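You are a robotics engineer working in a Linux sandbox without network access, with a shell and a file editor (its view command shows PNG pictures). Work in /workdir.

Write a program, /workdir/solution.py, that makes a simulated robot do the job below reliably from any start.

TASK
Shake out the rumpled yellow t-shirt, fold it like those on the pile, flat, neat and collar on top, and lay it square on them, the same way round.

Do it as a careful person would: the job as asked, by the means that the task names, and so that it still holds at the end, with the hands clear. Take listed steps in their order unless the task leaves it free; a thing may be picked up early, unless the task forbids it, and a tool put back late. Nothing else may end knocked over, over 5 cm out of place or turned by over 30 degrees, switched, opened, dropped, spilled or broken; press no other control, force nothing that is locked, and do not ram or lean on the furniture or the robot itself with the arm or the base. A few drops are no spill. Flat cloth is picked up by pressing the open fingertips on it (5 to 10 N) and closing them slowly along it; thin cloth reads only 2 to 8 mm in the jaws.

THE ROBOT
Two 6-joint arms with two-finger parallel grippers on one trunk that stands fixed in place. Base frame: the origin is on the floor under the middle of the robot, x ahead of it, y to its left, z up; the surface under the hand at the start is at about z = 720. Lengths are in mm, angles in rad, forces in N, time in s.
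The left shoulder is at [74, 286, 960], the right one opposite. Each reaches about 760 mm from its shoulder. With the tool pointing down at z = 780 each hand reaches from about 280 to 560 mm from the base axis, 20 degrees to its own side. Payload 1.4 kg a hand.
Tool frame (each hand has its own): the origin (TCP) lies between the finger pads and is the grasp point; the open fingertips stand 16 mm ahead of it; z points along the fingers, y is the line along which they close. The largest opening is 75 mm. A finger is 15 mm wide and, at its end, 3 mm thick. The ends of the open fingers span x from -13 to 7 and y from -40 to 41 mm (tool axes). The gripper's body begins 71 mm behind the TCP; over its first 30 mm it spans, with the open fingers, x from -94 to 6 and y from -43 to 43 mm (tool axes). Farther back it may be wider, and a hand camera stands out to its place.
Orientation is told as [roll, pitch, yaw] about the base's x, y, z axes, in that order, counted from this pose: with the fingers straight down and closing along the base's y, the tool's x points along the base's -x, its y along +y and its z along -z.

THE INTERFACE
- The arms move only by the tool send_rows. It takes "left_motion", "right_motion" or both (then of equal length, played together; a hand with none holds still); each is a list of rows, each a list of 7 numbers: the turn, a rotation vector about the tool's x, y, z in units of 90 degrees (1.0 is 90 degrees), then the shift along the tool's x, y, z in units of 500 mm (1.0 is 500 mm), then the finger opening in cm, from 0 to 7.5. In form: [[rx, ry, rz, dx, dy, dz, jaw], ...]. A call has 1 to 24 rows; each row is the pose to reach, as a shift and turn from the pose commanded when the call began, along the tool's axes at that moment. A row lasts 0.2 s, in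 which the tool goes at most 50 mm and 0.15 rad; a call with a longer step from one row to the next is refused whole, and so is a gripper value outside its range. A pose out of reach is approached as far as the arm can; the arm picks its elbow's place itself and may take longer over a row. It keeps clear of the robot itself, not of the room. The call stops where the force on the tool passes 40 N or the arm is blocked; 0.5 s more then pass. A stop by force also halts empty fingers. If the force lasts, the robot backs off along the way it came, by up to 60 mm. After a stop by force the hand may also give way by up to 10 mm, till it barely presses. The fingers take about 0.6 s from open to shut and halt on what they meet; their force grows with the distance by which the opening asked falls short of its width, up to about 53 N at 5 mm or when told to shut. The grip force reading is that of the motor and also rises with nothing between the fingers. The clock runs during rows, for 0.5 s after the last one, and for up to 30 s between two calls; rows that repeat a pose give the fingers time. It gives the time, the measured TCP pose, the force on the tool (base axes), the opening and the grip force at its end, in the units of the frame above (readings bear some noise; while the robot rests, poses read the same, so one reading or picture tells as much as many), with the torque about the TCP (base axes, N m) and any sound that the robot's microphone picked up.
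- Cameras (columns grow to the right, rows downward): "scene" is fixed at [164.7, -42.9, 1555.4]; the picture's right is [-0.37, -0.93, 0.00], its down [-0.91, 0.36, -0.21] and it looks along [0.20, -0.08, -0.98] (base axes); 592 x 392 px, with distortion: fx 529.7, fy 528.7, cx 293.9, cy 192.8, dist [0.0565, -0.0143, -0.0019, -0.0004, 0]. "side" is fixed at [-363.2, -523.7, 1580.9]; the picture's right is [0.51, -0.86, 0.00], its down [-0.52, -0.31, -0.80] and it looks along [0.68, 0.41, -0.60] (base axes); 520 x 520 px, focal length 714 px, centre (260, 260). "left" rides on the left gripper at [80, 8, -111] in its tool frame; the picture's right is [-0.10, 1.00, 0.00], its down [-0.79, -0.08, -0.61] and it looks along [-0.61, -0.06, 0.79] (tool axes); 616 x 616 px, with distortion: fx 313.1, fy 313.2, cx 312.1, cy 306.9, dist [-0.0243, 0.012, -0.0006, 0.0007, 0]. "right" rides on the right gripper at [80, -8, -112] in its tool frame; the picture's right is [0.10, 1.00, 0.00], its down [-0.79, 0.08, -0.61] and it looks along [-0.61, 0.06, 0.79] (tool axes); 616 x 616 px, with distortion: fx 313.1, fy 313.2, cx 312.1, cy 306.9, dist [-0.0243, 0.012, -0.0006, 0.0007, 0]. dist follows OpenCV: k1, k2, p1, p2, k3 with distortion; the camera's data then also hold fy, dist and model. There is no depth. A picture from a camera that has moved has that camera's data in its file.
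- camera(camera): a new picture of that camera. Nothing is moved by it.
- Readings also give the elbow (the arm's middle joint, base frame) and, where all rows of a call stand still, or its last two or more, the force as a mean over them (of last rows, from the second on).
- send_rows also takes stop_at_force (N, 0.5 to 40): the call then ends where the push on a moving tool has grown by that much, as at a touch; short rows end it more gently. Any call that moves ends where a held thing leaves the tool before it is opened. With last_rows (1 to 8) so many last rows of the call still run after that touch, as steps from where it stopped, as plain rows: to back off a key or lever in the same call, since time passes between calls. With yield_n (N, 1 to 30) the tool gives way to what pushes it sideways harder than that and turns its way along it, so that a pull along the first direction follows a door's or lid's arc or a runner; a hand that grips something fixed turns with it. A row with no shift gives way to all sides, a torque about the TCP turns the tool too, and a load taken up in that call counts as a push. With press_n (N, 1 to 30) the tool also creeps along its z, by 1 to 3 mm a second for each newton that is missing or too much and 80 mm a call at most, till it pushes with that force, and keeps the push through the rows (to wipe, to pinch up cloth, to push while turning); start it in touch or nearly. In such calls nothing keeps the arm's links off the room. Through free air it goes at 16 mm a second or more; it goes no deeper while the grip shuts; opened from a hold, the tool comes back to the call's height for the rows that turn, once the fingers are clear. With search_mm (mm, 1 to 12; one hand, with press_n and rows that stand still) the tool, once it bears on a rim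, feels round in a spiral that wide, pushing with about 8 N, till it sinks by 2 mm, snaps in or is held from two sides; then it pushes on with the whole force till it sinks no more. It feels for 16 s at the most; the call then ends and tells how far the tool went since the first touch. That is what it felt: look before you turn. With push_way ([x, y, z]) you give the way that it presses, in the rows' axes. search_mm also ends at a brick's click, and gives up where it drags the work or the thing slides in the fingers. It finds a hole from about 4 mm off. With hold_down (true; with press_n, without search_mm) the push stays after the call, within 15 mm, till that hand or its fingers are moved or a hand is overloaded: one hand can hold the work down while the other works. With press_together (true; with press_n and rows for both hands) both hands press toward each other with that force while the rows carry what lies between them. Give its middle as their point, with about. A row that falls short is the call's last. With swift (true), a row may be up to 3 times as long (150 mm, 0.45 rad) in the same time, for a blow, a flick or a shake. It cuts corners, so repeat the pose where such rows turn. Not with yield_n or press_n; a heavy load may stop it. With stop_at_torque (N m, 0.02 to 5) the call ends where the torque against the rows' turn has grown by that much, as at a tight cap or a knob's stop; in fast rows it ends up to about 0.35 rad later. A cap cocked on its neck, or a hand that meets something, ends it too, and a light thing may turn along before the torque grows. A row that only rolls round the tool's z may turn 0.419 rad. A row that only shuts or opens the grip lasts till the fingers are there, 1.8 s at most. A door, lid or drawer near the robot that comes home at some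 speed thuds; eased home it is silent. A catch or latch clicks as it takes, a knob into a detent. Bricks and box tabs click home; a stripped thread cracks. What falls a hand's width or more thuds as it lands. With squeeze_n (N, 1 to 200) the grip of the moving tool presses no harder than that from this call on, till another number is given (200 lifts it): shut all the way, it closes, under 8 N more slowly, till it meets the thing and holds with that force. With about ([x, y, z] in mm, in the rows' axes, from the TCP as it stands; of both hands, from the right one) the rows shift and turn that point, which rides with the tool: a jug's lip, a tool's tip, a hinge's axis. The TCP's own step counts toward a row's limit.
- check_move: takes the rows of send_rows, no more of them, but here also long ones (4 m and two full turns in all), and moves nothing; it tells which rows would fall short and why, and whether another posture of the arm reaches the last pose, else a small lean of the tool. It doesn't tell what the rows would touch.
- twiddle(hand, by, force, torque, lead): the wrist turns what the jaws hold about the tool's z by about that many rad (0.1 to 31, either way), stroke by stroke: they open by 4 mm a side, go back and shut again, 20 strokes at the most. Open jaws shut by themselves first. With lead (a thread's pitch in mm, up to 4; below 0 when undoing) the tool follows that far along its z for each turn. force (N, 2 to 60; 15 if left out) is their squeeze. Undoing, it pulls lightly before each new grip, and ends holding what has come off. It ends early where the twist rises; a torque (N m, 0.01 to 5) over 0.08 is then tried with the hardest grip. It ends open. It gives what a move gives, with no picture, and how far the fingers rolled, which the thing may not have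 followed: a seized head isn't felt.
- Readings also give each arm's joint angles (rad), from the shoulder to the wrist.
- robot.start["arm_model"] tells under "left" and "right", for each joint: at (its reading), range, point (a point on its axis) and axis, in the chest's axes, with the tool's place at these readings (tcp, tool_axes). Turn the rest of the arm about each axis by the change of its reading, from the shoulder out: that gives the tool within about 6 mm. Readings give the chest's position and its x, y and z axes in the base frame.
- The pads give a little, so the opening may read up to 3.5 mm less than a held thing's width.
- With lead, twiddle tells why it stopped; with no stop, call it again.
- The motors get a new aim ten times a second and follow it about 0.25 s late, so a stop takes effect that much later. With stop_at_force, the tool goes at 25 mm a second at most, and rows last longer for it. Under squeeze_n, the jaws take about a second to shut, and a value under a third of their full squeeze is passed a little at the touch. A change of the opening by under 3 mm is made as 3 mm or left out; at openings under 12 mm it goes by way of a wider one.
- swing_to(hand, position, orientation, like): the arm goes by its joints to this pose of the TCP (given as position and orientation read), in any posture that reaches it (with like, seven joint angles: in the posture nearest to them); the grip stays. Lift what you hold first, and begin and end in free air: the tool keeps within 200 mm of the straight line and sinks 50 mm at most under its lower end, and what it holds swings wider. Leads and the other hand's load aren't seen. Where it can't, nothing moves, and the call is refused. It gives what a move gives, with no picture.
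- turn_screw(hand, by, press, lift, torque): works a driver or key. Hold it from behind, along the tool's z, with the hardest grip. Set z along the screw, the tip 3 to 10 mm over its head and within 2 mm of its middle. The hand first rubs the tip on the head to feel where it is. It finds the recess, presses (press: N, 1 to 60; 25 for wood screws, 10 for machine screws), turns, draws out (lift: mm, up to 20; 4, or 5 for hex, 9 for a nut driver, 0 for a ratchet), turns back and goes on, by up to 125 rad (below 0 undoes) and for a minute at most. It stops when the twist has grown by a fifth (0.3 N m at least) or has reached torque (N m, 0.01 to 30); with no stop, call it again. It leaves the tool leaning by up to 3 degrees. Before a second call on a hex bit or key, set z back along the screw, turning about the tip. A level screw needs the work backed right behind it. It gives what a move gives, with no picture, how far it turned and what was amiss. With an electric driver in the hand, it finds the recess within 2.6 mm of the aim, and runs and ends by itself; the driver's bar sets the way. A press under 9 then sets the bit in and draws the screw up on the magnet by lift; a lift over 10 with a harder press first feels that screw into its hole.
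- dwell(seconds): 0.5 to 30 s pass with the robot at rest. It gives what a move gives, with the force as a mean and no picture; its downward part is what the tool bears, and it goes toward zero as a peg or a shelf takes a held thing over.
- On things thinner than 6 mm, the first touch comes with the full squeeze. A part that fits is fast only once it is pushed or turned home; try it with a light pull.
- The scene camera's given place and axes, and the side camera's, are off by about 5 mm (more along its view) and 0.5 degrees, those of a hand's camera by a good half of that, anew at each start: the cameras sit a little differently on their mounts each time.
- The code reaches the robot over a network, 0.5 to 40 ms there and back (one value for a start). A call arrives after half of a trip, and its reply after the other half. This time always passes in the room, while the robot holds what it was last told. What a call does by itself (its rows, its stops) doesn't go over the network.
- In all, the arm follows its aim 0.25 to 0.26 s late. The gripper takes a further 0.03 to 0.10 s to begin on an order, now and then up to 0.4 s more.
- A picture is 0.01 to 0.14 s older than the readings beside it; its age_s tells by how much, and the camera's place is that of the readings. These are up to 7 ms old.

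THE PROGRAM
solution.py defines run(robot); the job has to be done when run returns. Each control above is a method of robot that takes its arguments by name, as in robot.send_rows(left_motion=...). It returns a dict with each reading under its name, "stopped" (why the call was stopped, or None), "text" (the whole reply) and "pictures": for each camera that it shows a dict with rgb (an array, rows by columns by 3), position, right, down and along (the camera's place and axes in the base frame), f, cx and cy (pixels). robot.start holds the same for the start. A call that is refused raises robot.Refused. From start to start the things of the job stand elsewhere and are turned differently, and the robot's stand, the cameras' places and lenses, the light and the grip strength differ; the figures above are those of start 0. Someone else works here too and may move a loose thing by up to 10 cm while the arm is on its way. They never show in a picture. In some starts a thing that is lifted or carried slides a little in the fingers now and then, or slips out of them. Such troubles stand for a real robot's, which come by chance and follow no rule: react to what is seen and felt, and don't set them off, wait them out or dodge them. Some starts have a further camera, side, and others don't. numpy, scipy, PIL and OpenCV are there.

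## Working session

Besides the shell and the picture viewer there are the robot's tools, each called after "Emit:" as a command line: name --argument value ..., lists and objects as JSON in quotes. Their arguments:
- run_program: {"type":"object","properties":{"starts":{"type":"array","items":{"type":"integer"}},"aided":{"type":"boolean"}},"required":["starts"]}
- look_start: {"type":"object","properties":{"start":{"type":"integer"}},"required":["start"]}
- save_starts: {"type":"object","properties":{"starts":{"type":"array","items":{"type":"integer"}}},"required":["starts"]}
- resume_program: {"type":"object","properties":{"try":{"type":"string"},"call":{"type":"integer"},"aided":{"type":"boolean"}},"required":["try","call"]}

Start 0 reads:
time: 0.0
left_position: [271.0, 40.7, 932.6]
left_orientation: [-0.002, -0.007, -0.004]
left_wrist_force: [0.5, 0.6, 0.0]
left_moment: [0.0, 0.04, 0.0]
left_grip_width: 75.0
left_finger_force: 0.1
left_joint angles: [0.796, 0.356, 0.0, 1.59, 1.189, 1.576, 0.794]
left_elbow: [138.1, 219.9, 1206.8]
right_position: [403.1, -271.7, 931.2]
right_orientation: [-0.007, 0.0, 0.0]
right_wrist_force: [-0.6, -0.2, 0.3]
right_moment: [0.01, -0.02, 0.0]
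right_grip_width: 75.0
right_finger_force: 0.1
right_joint angles: [0.075, 0.461, 0.0, 1.45, 1.232, 1.578, 0.077]
right_elbow: [197.0, -290.1, 1197.1]
chest position: [-0.1, 0.1, 960.1]
chest axes: [[1.0, 0.0, 0.0], [0.0, 1.0, 0.0], [0.0, 0.0, 1.0]]
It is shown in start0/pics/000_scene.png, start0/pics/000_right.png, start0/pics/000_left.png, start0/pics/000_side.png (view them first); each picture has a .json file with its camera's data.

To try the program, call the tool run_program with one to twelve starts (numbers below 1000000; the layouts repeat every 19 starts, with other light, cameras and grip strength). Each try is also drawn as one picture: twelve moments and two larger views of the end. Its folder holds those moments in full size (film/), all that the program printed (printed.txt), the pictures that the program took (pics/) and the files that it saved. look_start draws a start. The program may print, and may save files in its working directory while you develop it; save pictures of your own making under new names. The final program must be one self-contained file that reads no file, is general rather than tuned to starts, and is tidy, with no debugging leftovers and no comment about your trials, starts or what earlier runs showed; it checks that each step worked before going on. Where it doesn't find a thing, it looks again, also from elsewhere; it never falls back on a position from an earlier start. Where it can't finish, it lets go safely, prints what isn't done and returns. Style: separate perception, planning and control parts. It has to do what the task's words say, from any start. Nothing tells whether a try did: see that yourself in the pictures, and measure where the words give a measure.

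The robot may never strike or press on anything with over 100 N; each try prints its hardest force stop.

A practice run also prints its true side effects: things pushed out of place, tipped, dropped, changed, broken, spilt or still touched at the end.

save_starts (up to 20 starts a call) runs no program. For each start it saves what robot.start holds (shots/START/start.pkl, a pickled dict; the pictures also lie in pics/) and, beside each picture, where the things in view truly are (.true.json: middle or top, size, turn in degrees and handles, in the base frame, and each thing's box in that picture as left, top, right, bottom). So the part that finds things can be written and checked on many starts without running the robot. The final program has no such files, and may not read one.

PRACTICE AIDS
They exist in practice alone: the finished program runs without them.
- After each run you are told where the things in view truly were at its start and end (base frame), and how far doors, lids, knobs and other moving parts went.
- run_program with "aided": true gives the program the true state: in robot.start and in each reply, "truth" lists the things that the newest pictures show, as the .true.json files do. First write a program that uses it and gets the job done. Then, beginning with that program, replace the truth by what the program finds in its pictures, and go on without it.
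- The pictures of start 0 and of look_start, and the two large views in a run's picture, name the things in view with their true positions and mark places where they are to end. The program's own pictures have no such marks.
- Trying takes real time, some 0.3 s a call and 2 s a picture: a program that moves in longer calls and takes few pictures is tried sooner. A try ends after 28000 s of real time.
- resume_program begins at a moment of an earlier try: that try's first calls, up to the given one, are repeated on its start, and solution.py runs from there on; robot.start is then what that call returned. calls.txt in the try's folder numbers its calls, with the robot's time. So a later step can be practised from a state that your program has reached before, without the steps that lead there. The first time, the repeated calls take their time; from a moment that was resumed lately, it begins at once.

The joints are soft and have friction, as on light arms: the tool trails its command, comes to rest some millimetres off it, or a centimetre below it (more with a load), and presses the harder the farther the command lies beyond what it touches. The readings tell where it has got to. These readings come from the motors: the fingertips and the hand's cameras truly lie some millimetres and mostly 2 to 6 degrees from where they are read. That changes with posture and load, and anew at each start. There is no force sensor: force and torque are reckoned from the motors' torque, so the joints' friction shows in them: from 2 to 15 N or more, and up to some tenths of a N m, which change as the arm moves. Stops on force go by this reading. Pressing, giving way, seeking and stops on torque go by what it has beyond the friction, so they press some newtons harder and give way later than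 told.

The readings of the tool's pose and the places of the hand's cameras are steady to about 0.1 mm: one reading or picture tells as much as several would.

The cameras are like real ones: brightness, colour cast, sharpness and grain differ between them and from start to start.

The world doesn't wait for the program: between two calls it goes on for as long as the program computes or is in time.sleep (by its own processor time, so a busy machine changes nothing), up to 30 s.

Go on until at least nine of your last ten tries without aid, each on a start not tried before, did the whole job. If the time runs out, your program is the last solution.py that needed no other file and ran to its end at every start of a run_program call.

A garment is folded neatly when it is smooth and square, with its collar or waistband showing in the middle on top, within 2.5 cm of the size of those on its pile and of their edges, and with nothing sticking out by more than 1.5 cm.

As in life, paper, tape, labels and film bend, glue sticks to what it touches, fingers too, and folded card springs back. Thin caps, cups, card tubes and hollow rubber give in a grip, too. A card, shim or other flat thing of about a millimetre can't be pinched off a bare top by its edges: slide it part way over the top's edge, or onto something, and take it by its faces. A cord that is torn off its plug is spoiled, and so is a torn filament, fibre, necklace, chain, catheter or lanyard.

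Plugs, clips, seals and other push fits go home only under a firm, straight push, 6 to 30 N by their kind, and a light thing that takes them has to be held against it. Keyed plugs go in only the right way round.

```bash
cd /workdir; ls -laR . | head -50; cat start0/pics/*.json; nproc; free -g; python3 -V; pip list 2>/dev/null
```

```text
.:
total 16
drwxr-xr-x  4 agent agent 4096 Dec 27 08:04 .
drwxr-xr-x 22 root  root  4096 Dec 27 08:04 ..
drwxr-xr-x  2 agent agent 4096 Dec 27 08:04 pics
drwxr-xr-x  3 agent agent 4096 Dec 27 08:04 start0

./pics:
total 8
drwxr-xr-x 2 agent agent 4096 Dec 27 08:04 .
drwxr-xr-x 4 agent agent 4096 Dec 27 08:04 ..

./start0:
total 12
drwxr-xr-x 3 agent agent 4096 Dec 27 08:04 .
drwxr-xr-x 4 agent agent 4096 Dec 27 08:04 ..
drwxr-xr-x 2 agent agent 4096 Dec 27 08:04 pics

./start0/pics:
total 1708
drwxr-xr-x 2 agent agent   4096 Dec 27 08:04 .
drwxr-xr-x 3 agent agent   4096 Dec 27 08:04 ..
-rw-r--r-- 1 agent agent    274 Jan  1  1970 000_left.json
-rw-r--r-- 1 agent agent 476020 Jan  1  1970 000_left.png
-rw-r--r-- 1 agent agent    275 Jan  1  1970 000_right.json
-rw-r--r-- 1 agent agent 490300 Jan  1  1970 000_right.png
-rw-r--r-- 1 agent agent    277 Jan  1  1970 000_scene.json
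-rw-r--r-- 1 agent agent 337293 Jan  1  1970 000_scene.png
-rw-r--r-- 1 agent agent    196 Jan  1  1970 000_side.json
-rw-r--r-- 1 agent agent 412448 Jan  1  1970 000_side.png
{"position": [189.9, 48.6, 1042.5], "right": [0.0999, 0.995, -0.0011], "down": [0.7819, -0.0778, 0.6186], "along": [0.6154, -0.0627, -0.7858], "f": 313.1, "cx": 312.1, "cy": 306.9, "fy": 313.2, "dist": [-0.0243, 0.012, -0.0006, 0.0007, 0], "model": "radial", "age_s": 0.037}{"position": [322.9, -278.4, 1042.9], "right": [-0.0979, 0.9952, -0.0069], "down": [0.7866, 0.0816, 0.612], "along": [0.6096, 0.0545, -0.7908], "f": 313.1, "cx": 312.1, "cy": 306.9, "fy": 313.2, "dist": [-0.0243, 0.012, -0.0006, 0.0007, 0], "model": "radial", "age_s": 0.038}{"position": [164.7, -42.9, 1555.4], "right": [-0.3685, -0.9296, 0.0], "down": [-0.9089, 0.3602, -0.2103], "along": [0.1955, -0.0775, -0.9776], "f": 529.7, "cx": 293.9, "cy": 192.8, "fy": 528.7, "dist": [0.0565, -0.0143, -0.0019, -0.0004, 0], "model": "radial", "age_s": 0.049}{"position": [-363.2, -523.7, 1580.9], "right": [0.5127, -0.8586, 0.0], "down": [-0.5192, -0.31, -0.7965], "along": [0.6838, 0.4084, -0.6047], "f": 714.3, "cx": 260.0, "cy": 260.0, "age_s": 0.047}2
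               total        used        free      shared  buff/cache   available
Mem:               3           0           3           0           0           3
Swap:              0           0           0
Python 3.13.15
```

View /workdir/start0/pics/000_scene.png

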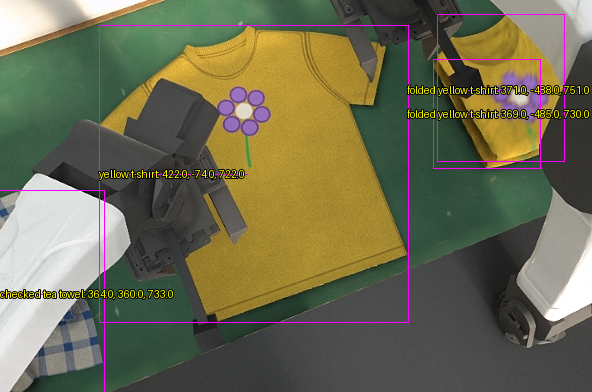

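View /workdir/start0/pics/000_right.png

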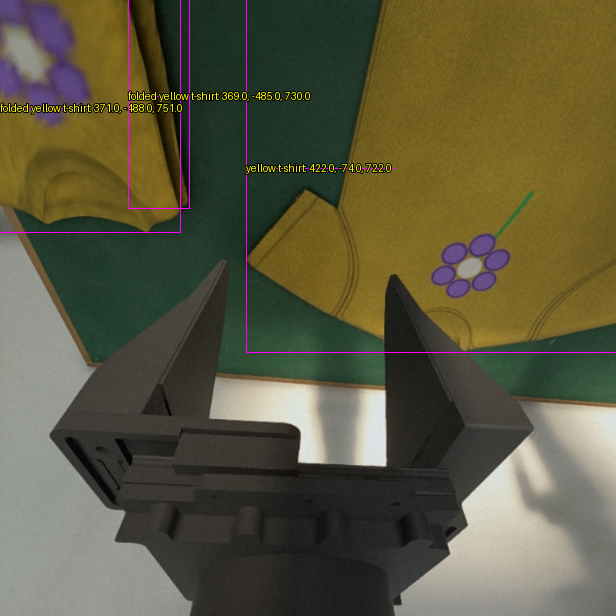

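View /workdir/start0/pics/000_left.png

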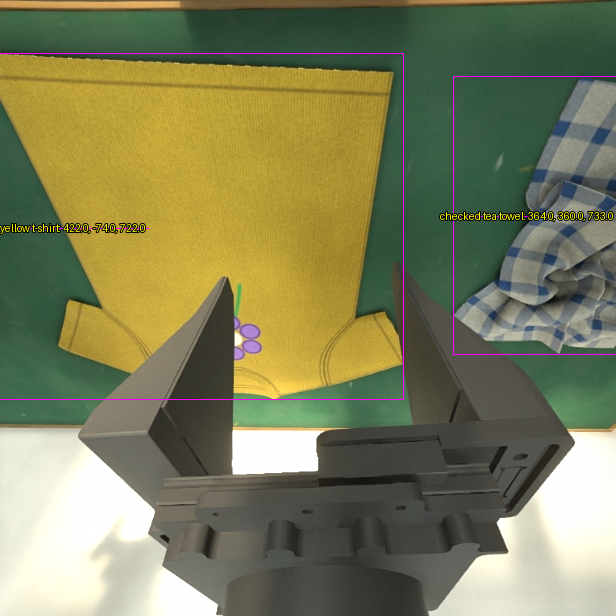

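View /workdir/start0/pics/000_side.png

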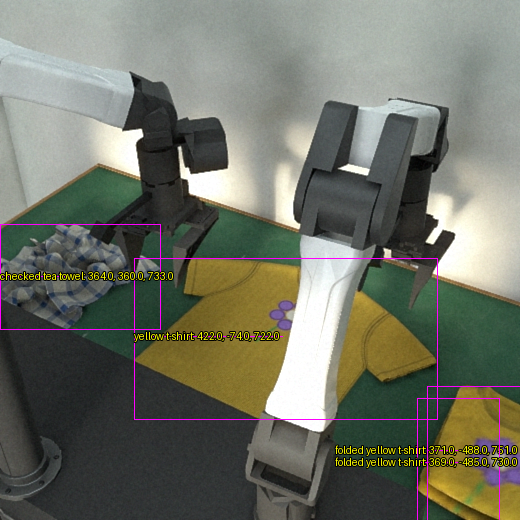

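Emit:
save_starts --starts '[0,1,2,3,4,5,6,7,8,9,10,11,12,13,14,15,16,17,18]'

```text
shots/0: start.pkl, pics/000_scene.true.json, pics/000_right.true.json, pics/000_left.true.json, pics/000_side.true.json
shots/1: start.pkl, pics/000_scene.true.json, pics/000_right.true.json, pics/000_left.true.json, pics/000_side.true.json
shots/2: start.pkl, pics/000_scene.true.json, pics/000_right.true.json, pics/000_left.true.json, pics/000_side.true.json
shots/3: start.pkl, pics/000_scene.true.json, pics/000_right.true.json, pics/000_left.true.json, pics/000_side.true.json
shots/4: start.pkl, pics/000_scene.true.json, pics/000_right.true.json, pics/000_left.true.json, pics/000_side.true.json
shots/5: start.pkl, pics/000_scene.true.json, pics/000_right.true.json, pics/000_left.true.json, pics/000_side.true.json
shots/6: start.pkl, pics/000_scene.true.json, pics/000_right.true.json, pics/000_left.true.json, pics/000_side.true.json
shots/7: start.pkl, pics/000_scene.true.json, pics/000_right.true.json, pics/000_left.true.json, pics/000_side.true.json
shots/8: start.pkl, pics/000_scene.true.json, pics/000_right.true.json, pics/000_left.true.json, pics/000_side.true.json
shots/9: start.pkl, pics/000_scene.true.json, pics/000_right.true.json, pics/000_left.true.json, pics/000_side.true.json
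shots/10: start.pkl, pics/000_scene.true.json, pics/000_right.true.json, pics/000_left.true.json, pics/000_side.true.json
shots/11: start.pkl, pics/000_scene.true.json, pics/000_right.true.json, pics/000_left.true.json, pics/000_side.true.json
shots/12: start.pkl, pics/000_scene.true.json, pics/000_right.true.json, pics/000_left.true.json, pics/000_side.true.json
shots/13: start.pkl, pics/000_scene.true.json, pics/000_right.true.json, pics/000_left.true.json, pics/000_side.true.json
shots/14: start.pkl, pics/000_scene.true.json, pics/000_right.true.json, pics/000_left.true.json, pics/000_side.true.json
shots/15: start.pkl, pics/000_scene.true.json, pics/000_right.true.json, pics/000_left.true.json, pics/000_side.true.json
shots/16: start.pkl, pics/000_scene.true.json, pics/000_right.true.json, pics/000_left.true.json, pics/000_side.true.json
shots/17: start.pkl, pics/000_scene.true.json, pics/000_right.true.json, pics/000_left.true.json, pics/000_side.true.json
shots/18: start.pkl, pics/000_scene.true.json, pics/000_right.true.json, pics/000_left.true.json, pics/000_side.true.json
```

```bash
cd /workdir; ls shots/0 shots/0/pics; cat shots/0/pics/000_scene.true.json; echo; python3 -c "
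import pickle
d=pickle.load(open('shots/0/start.pkl','rb'))
for k,v in d.items():
    if k=='pictures':
        for c,p in v.items(): print(c,{a:(b if a!='rgb' else b.shape) for a,b in p.items()})
    else: print(k,':',v)
"
python3 -c "
import cv2,numpy as np,scipy
print(cv2.__version__,np.__version__,scipy.__version__)
ims=[cv2.imread(f'shots/{i}/pics/000_scene.png') for i in range(19)]
print([i.shape for i in ims])
ims=[cv2.resize(i,(592,392)) for i in ims]
for k,i in enumerate(ims): cv2.putText(i,str(k),(10,30),0,1,(0,0,255),2)
ims+= [ims[0]*0]*2
cv2.imwrite('m1.png',np.vstack([np.hstack(ims[r*3:r*3+3]) for r in range(3)]))
cv2.imwrite('m2.png',np.vstack([np.hstack(ims[r*3:r*3+3]) for r in range(3,7)]))
"; which gcc g++ cc; python3 -c "import matplotlib; print('mpl')"; python3 -c "import torch"; python3 -c "import mujoco"; python3 -c "import numba"
```

```text
shots/0:
pics
start.pkl

shots/0/pics:
000_left.json
000_left.png
000_left.true.json
000_right.json
000_right.png
000_right.true.json
000_scene.json
000_scene.png
000_scene.true.json
000_side.json
000_side.png
000_side.true.json
{"time_s": 0.0, "things": [{"name": "yellow t-shirt", "centre": [422.0, -74.0, 722.0], "corners": [[525.0, -332.0, 723.0], [548.0, 173.0, 723.0], [198.0, 103.0, 722.0], [183.0, -230.0, 722.0]], "top_z": 728.0, "own_corners": [[198.0, 103.0, 722.0], [183.0, -230.0, 722.0], [525.0, -332.0, 723.0], [548.0, 173.0, 723.0]], "lies_open": 1.0, "neck": [625.0, -83.0, 722.0], "box": [99, 25, 408, 322]}, {"name": "folded yellow t-shirt", "centre": [371.0, -488.0, 751.0], "size": [189.0, 229.0, 21.0], "yaw": -89.0, "tilt": 0, "foot_top_z": [741.0, 762.0], "box": [437, 14, 564, 161]}, {"name": "folded yellow t-shirt", "centre": [369.0, -485.0, 730.0], "size": [189.0, 229.0, 21.0], "yaw": -91.0, "tilt":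 0, "foot_top_z": [718.0, 742.0], "box": [433, 59, 540, 168]}, {"name": "checked tea towel", "centre": [364.0, 360.0, 733.0], "corners": [[487.0, 214.0, 721.0], [517.0, 467.0, 721.0], [239.0, 479.0, 721.0], [203.0, 254.0, 721.0]], "top_z": 767.0, "own_corners": [[203.0, 254.0, 721.0], [487.0, 214.0, 721.0], [517.0, 467.0, 721.0], [239.0, 479.0, 721.0]], "lies_open": 0.48, "box": [-15, 190, 104, 395]}]}
stopped : None
text : time: 0.0
left_position: [271.0, 40.7, 932.6]
left_orientation: [-0.002, -0.007, -0.004]
left_wrist_force: [0.5, 0.6, 0.0]
left_moment: [0.0, 0.04, 0.0]
left_grip_width: 75.0
left_finger_force: 0.1
left_joint angles: [0.796, 0.356, 0.0, 1.59, 1.189, 1.576, 0.794]
left_elbow: [138.1, 219.9, 1206.8]
right_position: [403.1, -271.7, 931.2]
right_orientation: [-0.007, 0.0, 0.0]
right_wrist_force: [-0.6, -0.2, 0.3]
right_moment: [0.01, -0.02, 0.0]
right_grip_width: 75.0
right_finger_force: 0.1
right_joint angles: [0.075, 0.461, 0.0, 1.45, 1.232, 1.578, 0.077]
right_elbow: [197.0, -290.1, 1197.1]
chest position: [-0.1, 0.1, 960.1]
chest axes: [[1.0, 0.0, 0.0], [0.0, 1.0, 0.0], [0.0, 0.0, 1.0]]
time : 0.0
left_position : [271.0, 40.7, 932.6]
left_orientation : [-0.002, -0.007, -0.004]
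left_wrist_force : [0.5, 0.6, 0.0]
left_moment : [0.0, 0.04, 0.0]
left_grip_width : 75.0
left_finger_force : 0.1
left_joint angles : [0.796, 0.356, 0.0, 1.59, 1.189, 1.576, 0.794]
left_elbow : [138.1, 219.9, 1206.8]
right_position : [403.1, -271.7, 931.2]
right_orientation : [-0.007, 0.0, 0.0]
right_wrist_force : [-0.6, -0.2, 0.3]
right_moment : [0.01, -0.02, 0.0]
right_grip_width : 75.0
right_finger_force : 0.1
right_joint angles : [0.075, 0.461, 0.0, 1.45, 1.232, 1.578, 0.077]
right_elbow : [197.0, -290.1, 1197.1]
chest position : [-0.1, 0.1, 960.1]
chest axes : [[1.0, 0.0, 0.0], [0.0, 1.0, 0.0], [0.0, 0.0, 1.0]]
scene {'position': array([ 164.7,  -42.9, 1555.4]), 'right': array([-0.3685, -0.9296,  0.    ]), 'down': array([-0.9089,  0.3602, -0.2103]), 'along': array([ 0.1955, -0.0775, -0.9776]), 'f': 529.7, 'cx': 293.9, 'cy': 192.8, 'fy': 528.7, 'dist': array([ 0.0565, -0.0143, -0.0019, -0.0004,  0.    ]), 'model': 'radial', 'age_s': 0.049, 'rgb': (392, 592, 3)}
right {'position': array([ 322.9, -278.4, 1042.9]), 'right': array([-0.0979,  0.9952, -0.0069]), 'down': array([0.7866, 0.0816, 0.612 ]), 'along': array([ 0.6096,  0.0545, -0.7908]), 'f': 313.1, 'cx': 312.1, 'cy': 306.9, 'fy': 313.2, 'dist': array([-0.0243,  0.012 , -0.0006,  0.0007,  0.    ]), 'model': 'radial', 'age_s': 0.038, 'rgb': (616, 616, 3)}
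left {'position': array([ 189.9,   48.6, 1042.5]), 'right': array([ 0.0999,  0.995 , -0.0011]), 'down': array([ 0.7819, -0.0778,  0.6186]), 'along': array([ 0.6154, -0.0627, -0.7858]), 'f': 313.1, 'cx': 312.1, 'cy': 306.9, 'fy': 313.2, 'dist': array([-0.0243,  0.012 , -0.0006,  0.0007,  0.    ]), 'model': 'radial', 'age_s': 0.037, 'rgb': (616, 616, 3)}
side {'position': array([-363.2, -523.7, 1580.9]), 'right': array([ 0.5127, -0.8586,  0.    ]), 'down': array([-0.5192, -0.31  , -0.7965]), 'along': array([ 0.6838,  0.4084, -0.6047]), 'f': 714.3, 'cx': 260.0, 'cy': 260.0, 'age_s': 0.047, 'rgb': (520, 520, 3)}
arm_model : {'left': {'at': [0.79657, 0.35657, 0.0, 1.58982, 1.18874, 1.57533, 0.79343], 'range': [[-2.58309, 3.01942], [-1.53589, 2.05949], [0.0, 0.0], [0.03491, 3.05433], [-1.53589, 1.53589], [0.03491, 3.10669], [-2.05949, 2.05949]], 'point': [[60.0, 300.0, -40.9], [74.0, 285.7, 0.0], [74.0, 285.7, 0.0], [138.4, 219.8, 247.4], [313.1, 41.1, 213.3], [341.1, 12.5, 139.6], [313.8, 40.7, 104.0]], 'axis': [[0.0, 0.0, -1.0], [0.715, 0.6991, 0.0], [0.0, 0.0, 0.0], [0.715, 0.6991, 0.0], [0.715, 0.6991, 0.0], [0.6991, -0.715, 0.0064], [-0.0077, 0.0013, 1.0]], 'slides': [False, False, False, False, False, False, False], 'tcp': [270.8, 40.7, -27.3], 'tool_axes': [[-1.0, 0.0032, -0.0077], [0.0032, 1.0, -0.0013], [0.0077, -0.0013, -1.0]]}, 'right': {'at': [0.07557, 0.46007, 0.0, 1.45037, 1.23133, 1.57725, 0.07627], 'range': [[-2.58309, 3.01942], [-1.53589, 2.05949], [0.0, 0.0], [0.03491, 3.05433], [-1.53589, 1.53589], [0.03491, 3.10669], [-2.05949, 2.05949]], 'point': [[60.0, -300.0, -40.9], [79.9, -298.5, 0.0], [79.9, -298.5, 0.0], [196.8, -289.6, 236.5], [447.1, -270.7, 211.5], [486.5, -267.7, 137.5], [447.1, -270.9, 102.2]], 'axis': [[0.0, 0.0, 1.0], [-0.0755, 0.9971, 0.0],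 [0.0, 0.0, 0.0], [-0.0755, 0.9971, 0.0], [-0.0755, 0.9971, 0.0], [-0.9971, -0.0755, 0.0002], [0.0003, -0.0064, -1.0]], 'slides': [False, False, False, False, False, False, False], 'tcp': [403.1, -271.7, -28.8], 'tool_axes': [[-1.0, 0.0007, -0.0003], [0.0007, 1.0, -0.0064], [0.0003, -0.0064, -1.0]]}}
4.12.0 2.3.5 1.16.1
[(392, 592, 3), (392, 592, 3), (392, 592, 3), (392, 592, 3), (392, 592, 3), (392, 592, 3), (392, 592, 3), (392, 592, 3), (392, 592, 3), (392, 592, 3), (392, 592, 3), (392, 592, 3), (392, 592, 3), (392, 592, 3), (392, 592, 3), (392, 592, 3), (392, 592, 3), (392, 592, 3), (392, 592, 3)]which: no gcc in (/usr/local/sbin:/usr/local/bin:/usr/sbin:/usr/bin:/sbin:/bin)
which: no g++ in (/usr/local/sbin:/usr/local/bin:/usr/sbin:/usr/bin:/sbin:/bin)
which: no cc in (/usr/local/sbin:/usr/local/bin:/usr/sbin:/usr/bin:/sbin:/bin)
Traceback (most recent call last):
  File "<string>", line 1, in <module>
    import matplotlib; print('mpl')
    ^^^^^^^^^^^^^^^^^
ModuleNotFoundError: No module named 'matplotlib'
Traceback (most recent call last):
  File "<string>", line 1, in <module>
    import torch
ModuleNotFoundError: No module named 'torch'
Traceback (most recent call last):
  File "<string>", line 1, in <module>
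    import numba
ModuleNotFoundError: No module named 'numba'
```

View /workdir/m1.png

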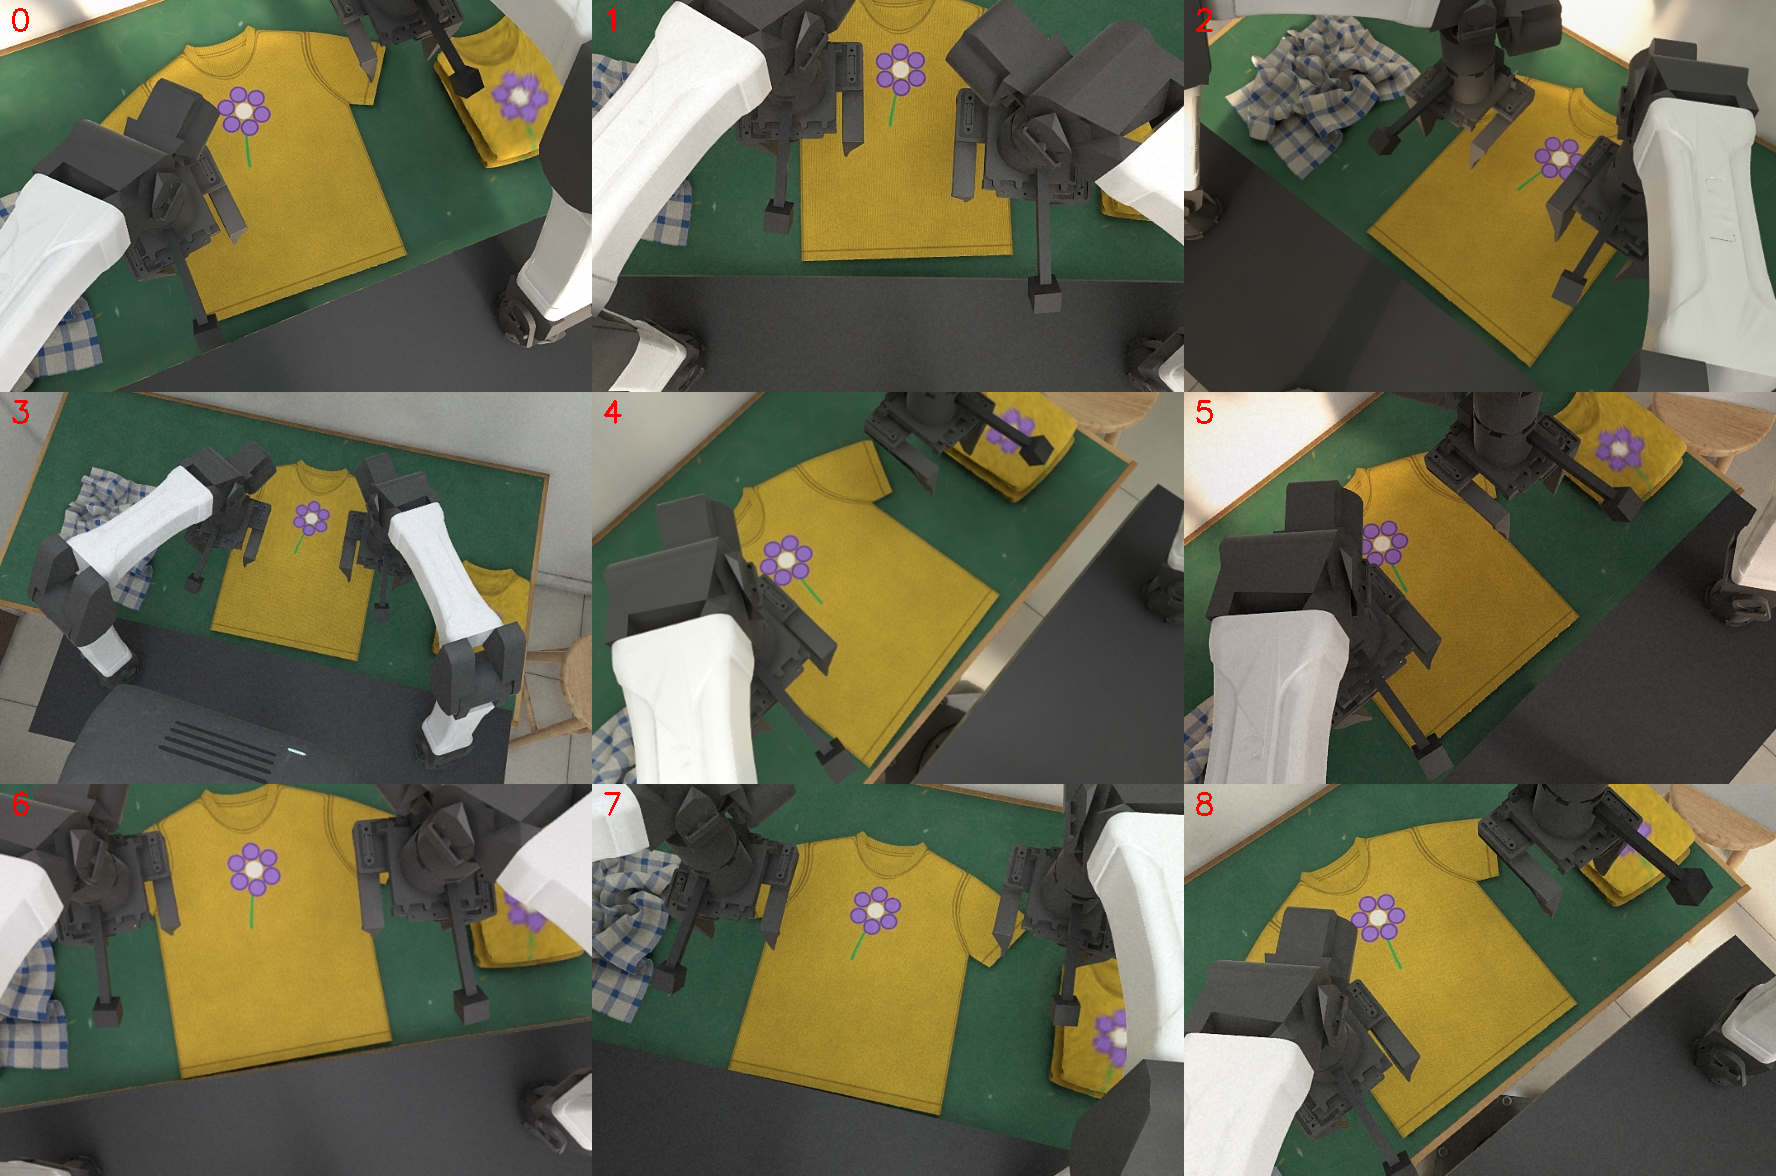

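View /workdir/m2.png

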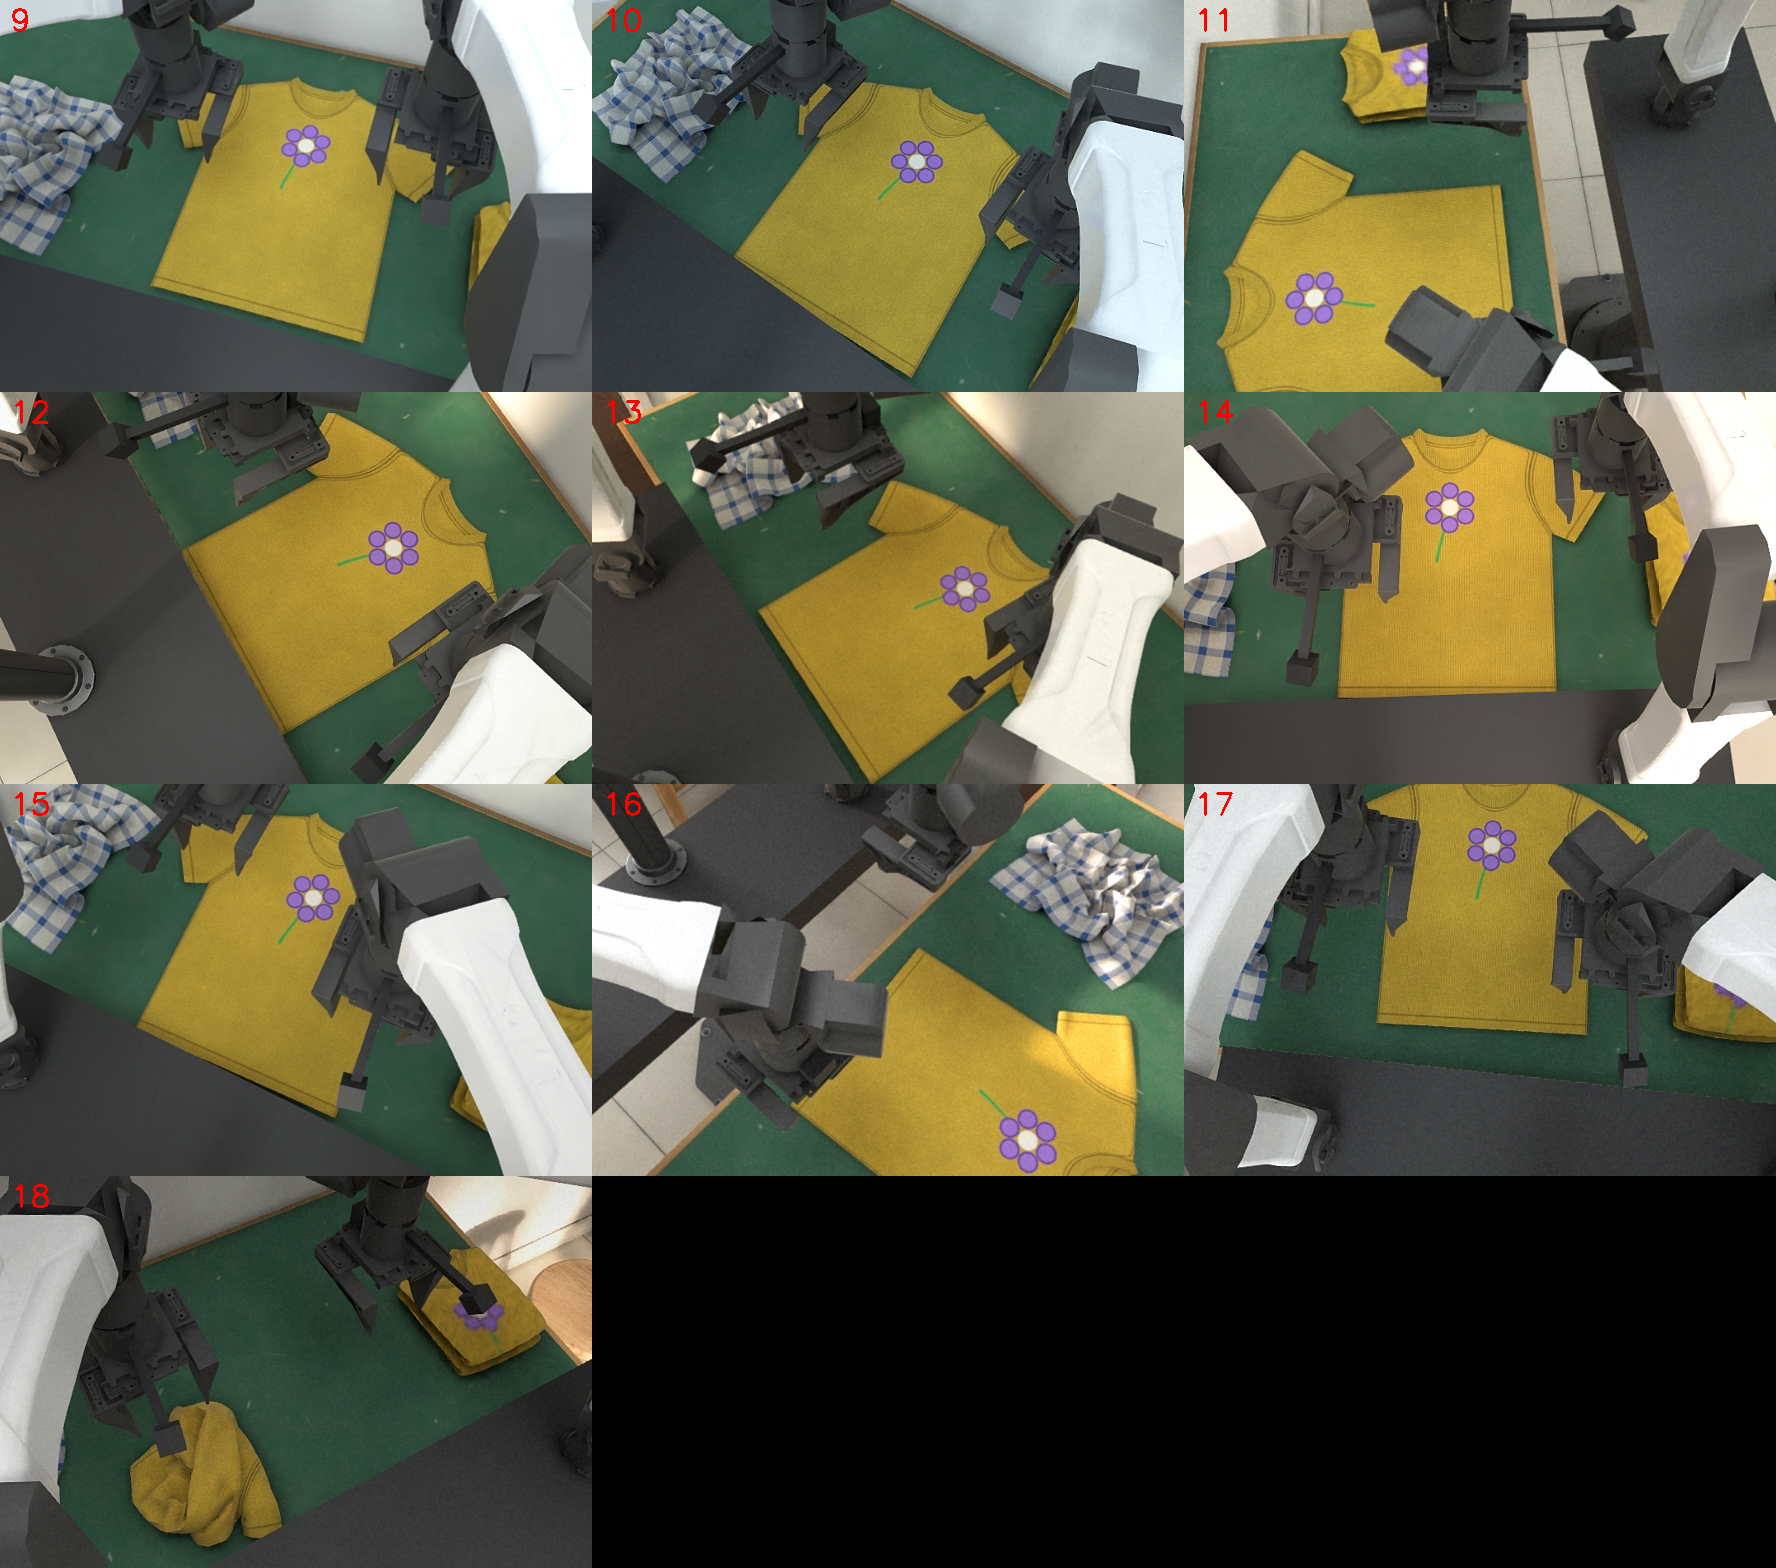

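Emit:
save_starts --starts '[19,20,21,37,56,75,94,1000,1001,1002,50000,50001,123456,999999]'

```text
shots/19: start.pkl, pics/000_scene.true.json, pics/000_right.true.json, pics/000_left.true.json, pics/000_side.true.json
shots/20: start.pkl, pics/000_scene.true.json, pics/000_right.true.json, pics/000_left.true.json, pics/000_side.true.json
shots/21: start.pkl, pics/000_scene.true.json, pics/000_right.true.json, pics/000_left.true.json, pics/000_side.true.json
shots/37: start.pkl, pics/000_scene.true.json, pics/000_right.true.json, pics/000_left.true.json, pics/000_side.true.json
shots/56: start.pkl, pics/000_scene.true.json, pics/000_right.true.json, pics/000_left.true.json, pics/000_side.true.json
shots/75: start.pkl, pics/000_scene.true.json, pics/000_right.true.json, pics/000_left.true.json, pics/000_side.true.json
shots/94: start.pkl, pics/000_scene.true.json, pics/000_right.true.json, pics/000_left.true.json, pics/000_side.true.json
shots/1000: start.pkl, pics/000_scene.true.json, pics/000_right.true.json, pics/000_left.true.json, pics/000_side.true.json
shots/1001: start.pkl, pics/000_scene.true.json, pics/000_right.true.json, pics/000_left.true.json, pics/000_side.true.json
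shots/1002: start.pkl, pics/000_scene.true.json, pics/000_right.true.json, pics/000_left.true.json, pics/000_side.true.json
shots/50000: start.pkl, pics/000_scene.true.json, pics/000_right.true.json, pics/000_left.true.json, pics/000_side.true.json
shots/50001: start.pkl, pics/000_scene.true.json, pics/000_right.true.json, pics/000_left.true.json, pics/000_side.true.json
shots/123456: start.pkl, pics/000_scene.true.json, pics/000_right.true.json, pics/000_left.true.json, pics/000_side.true.json
shots/999999: start.pkl, pics/000_scene.true.json, pics/000_right.true.json, pics/000_left.true.json, pics/000_side.true.json
```

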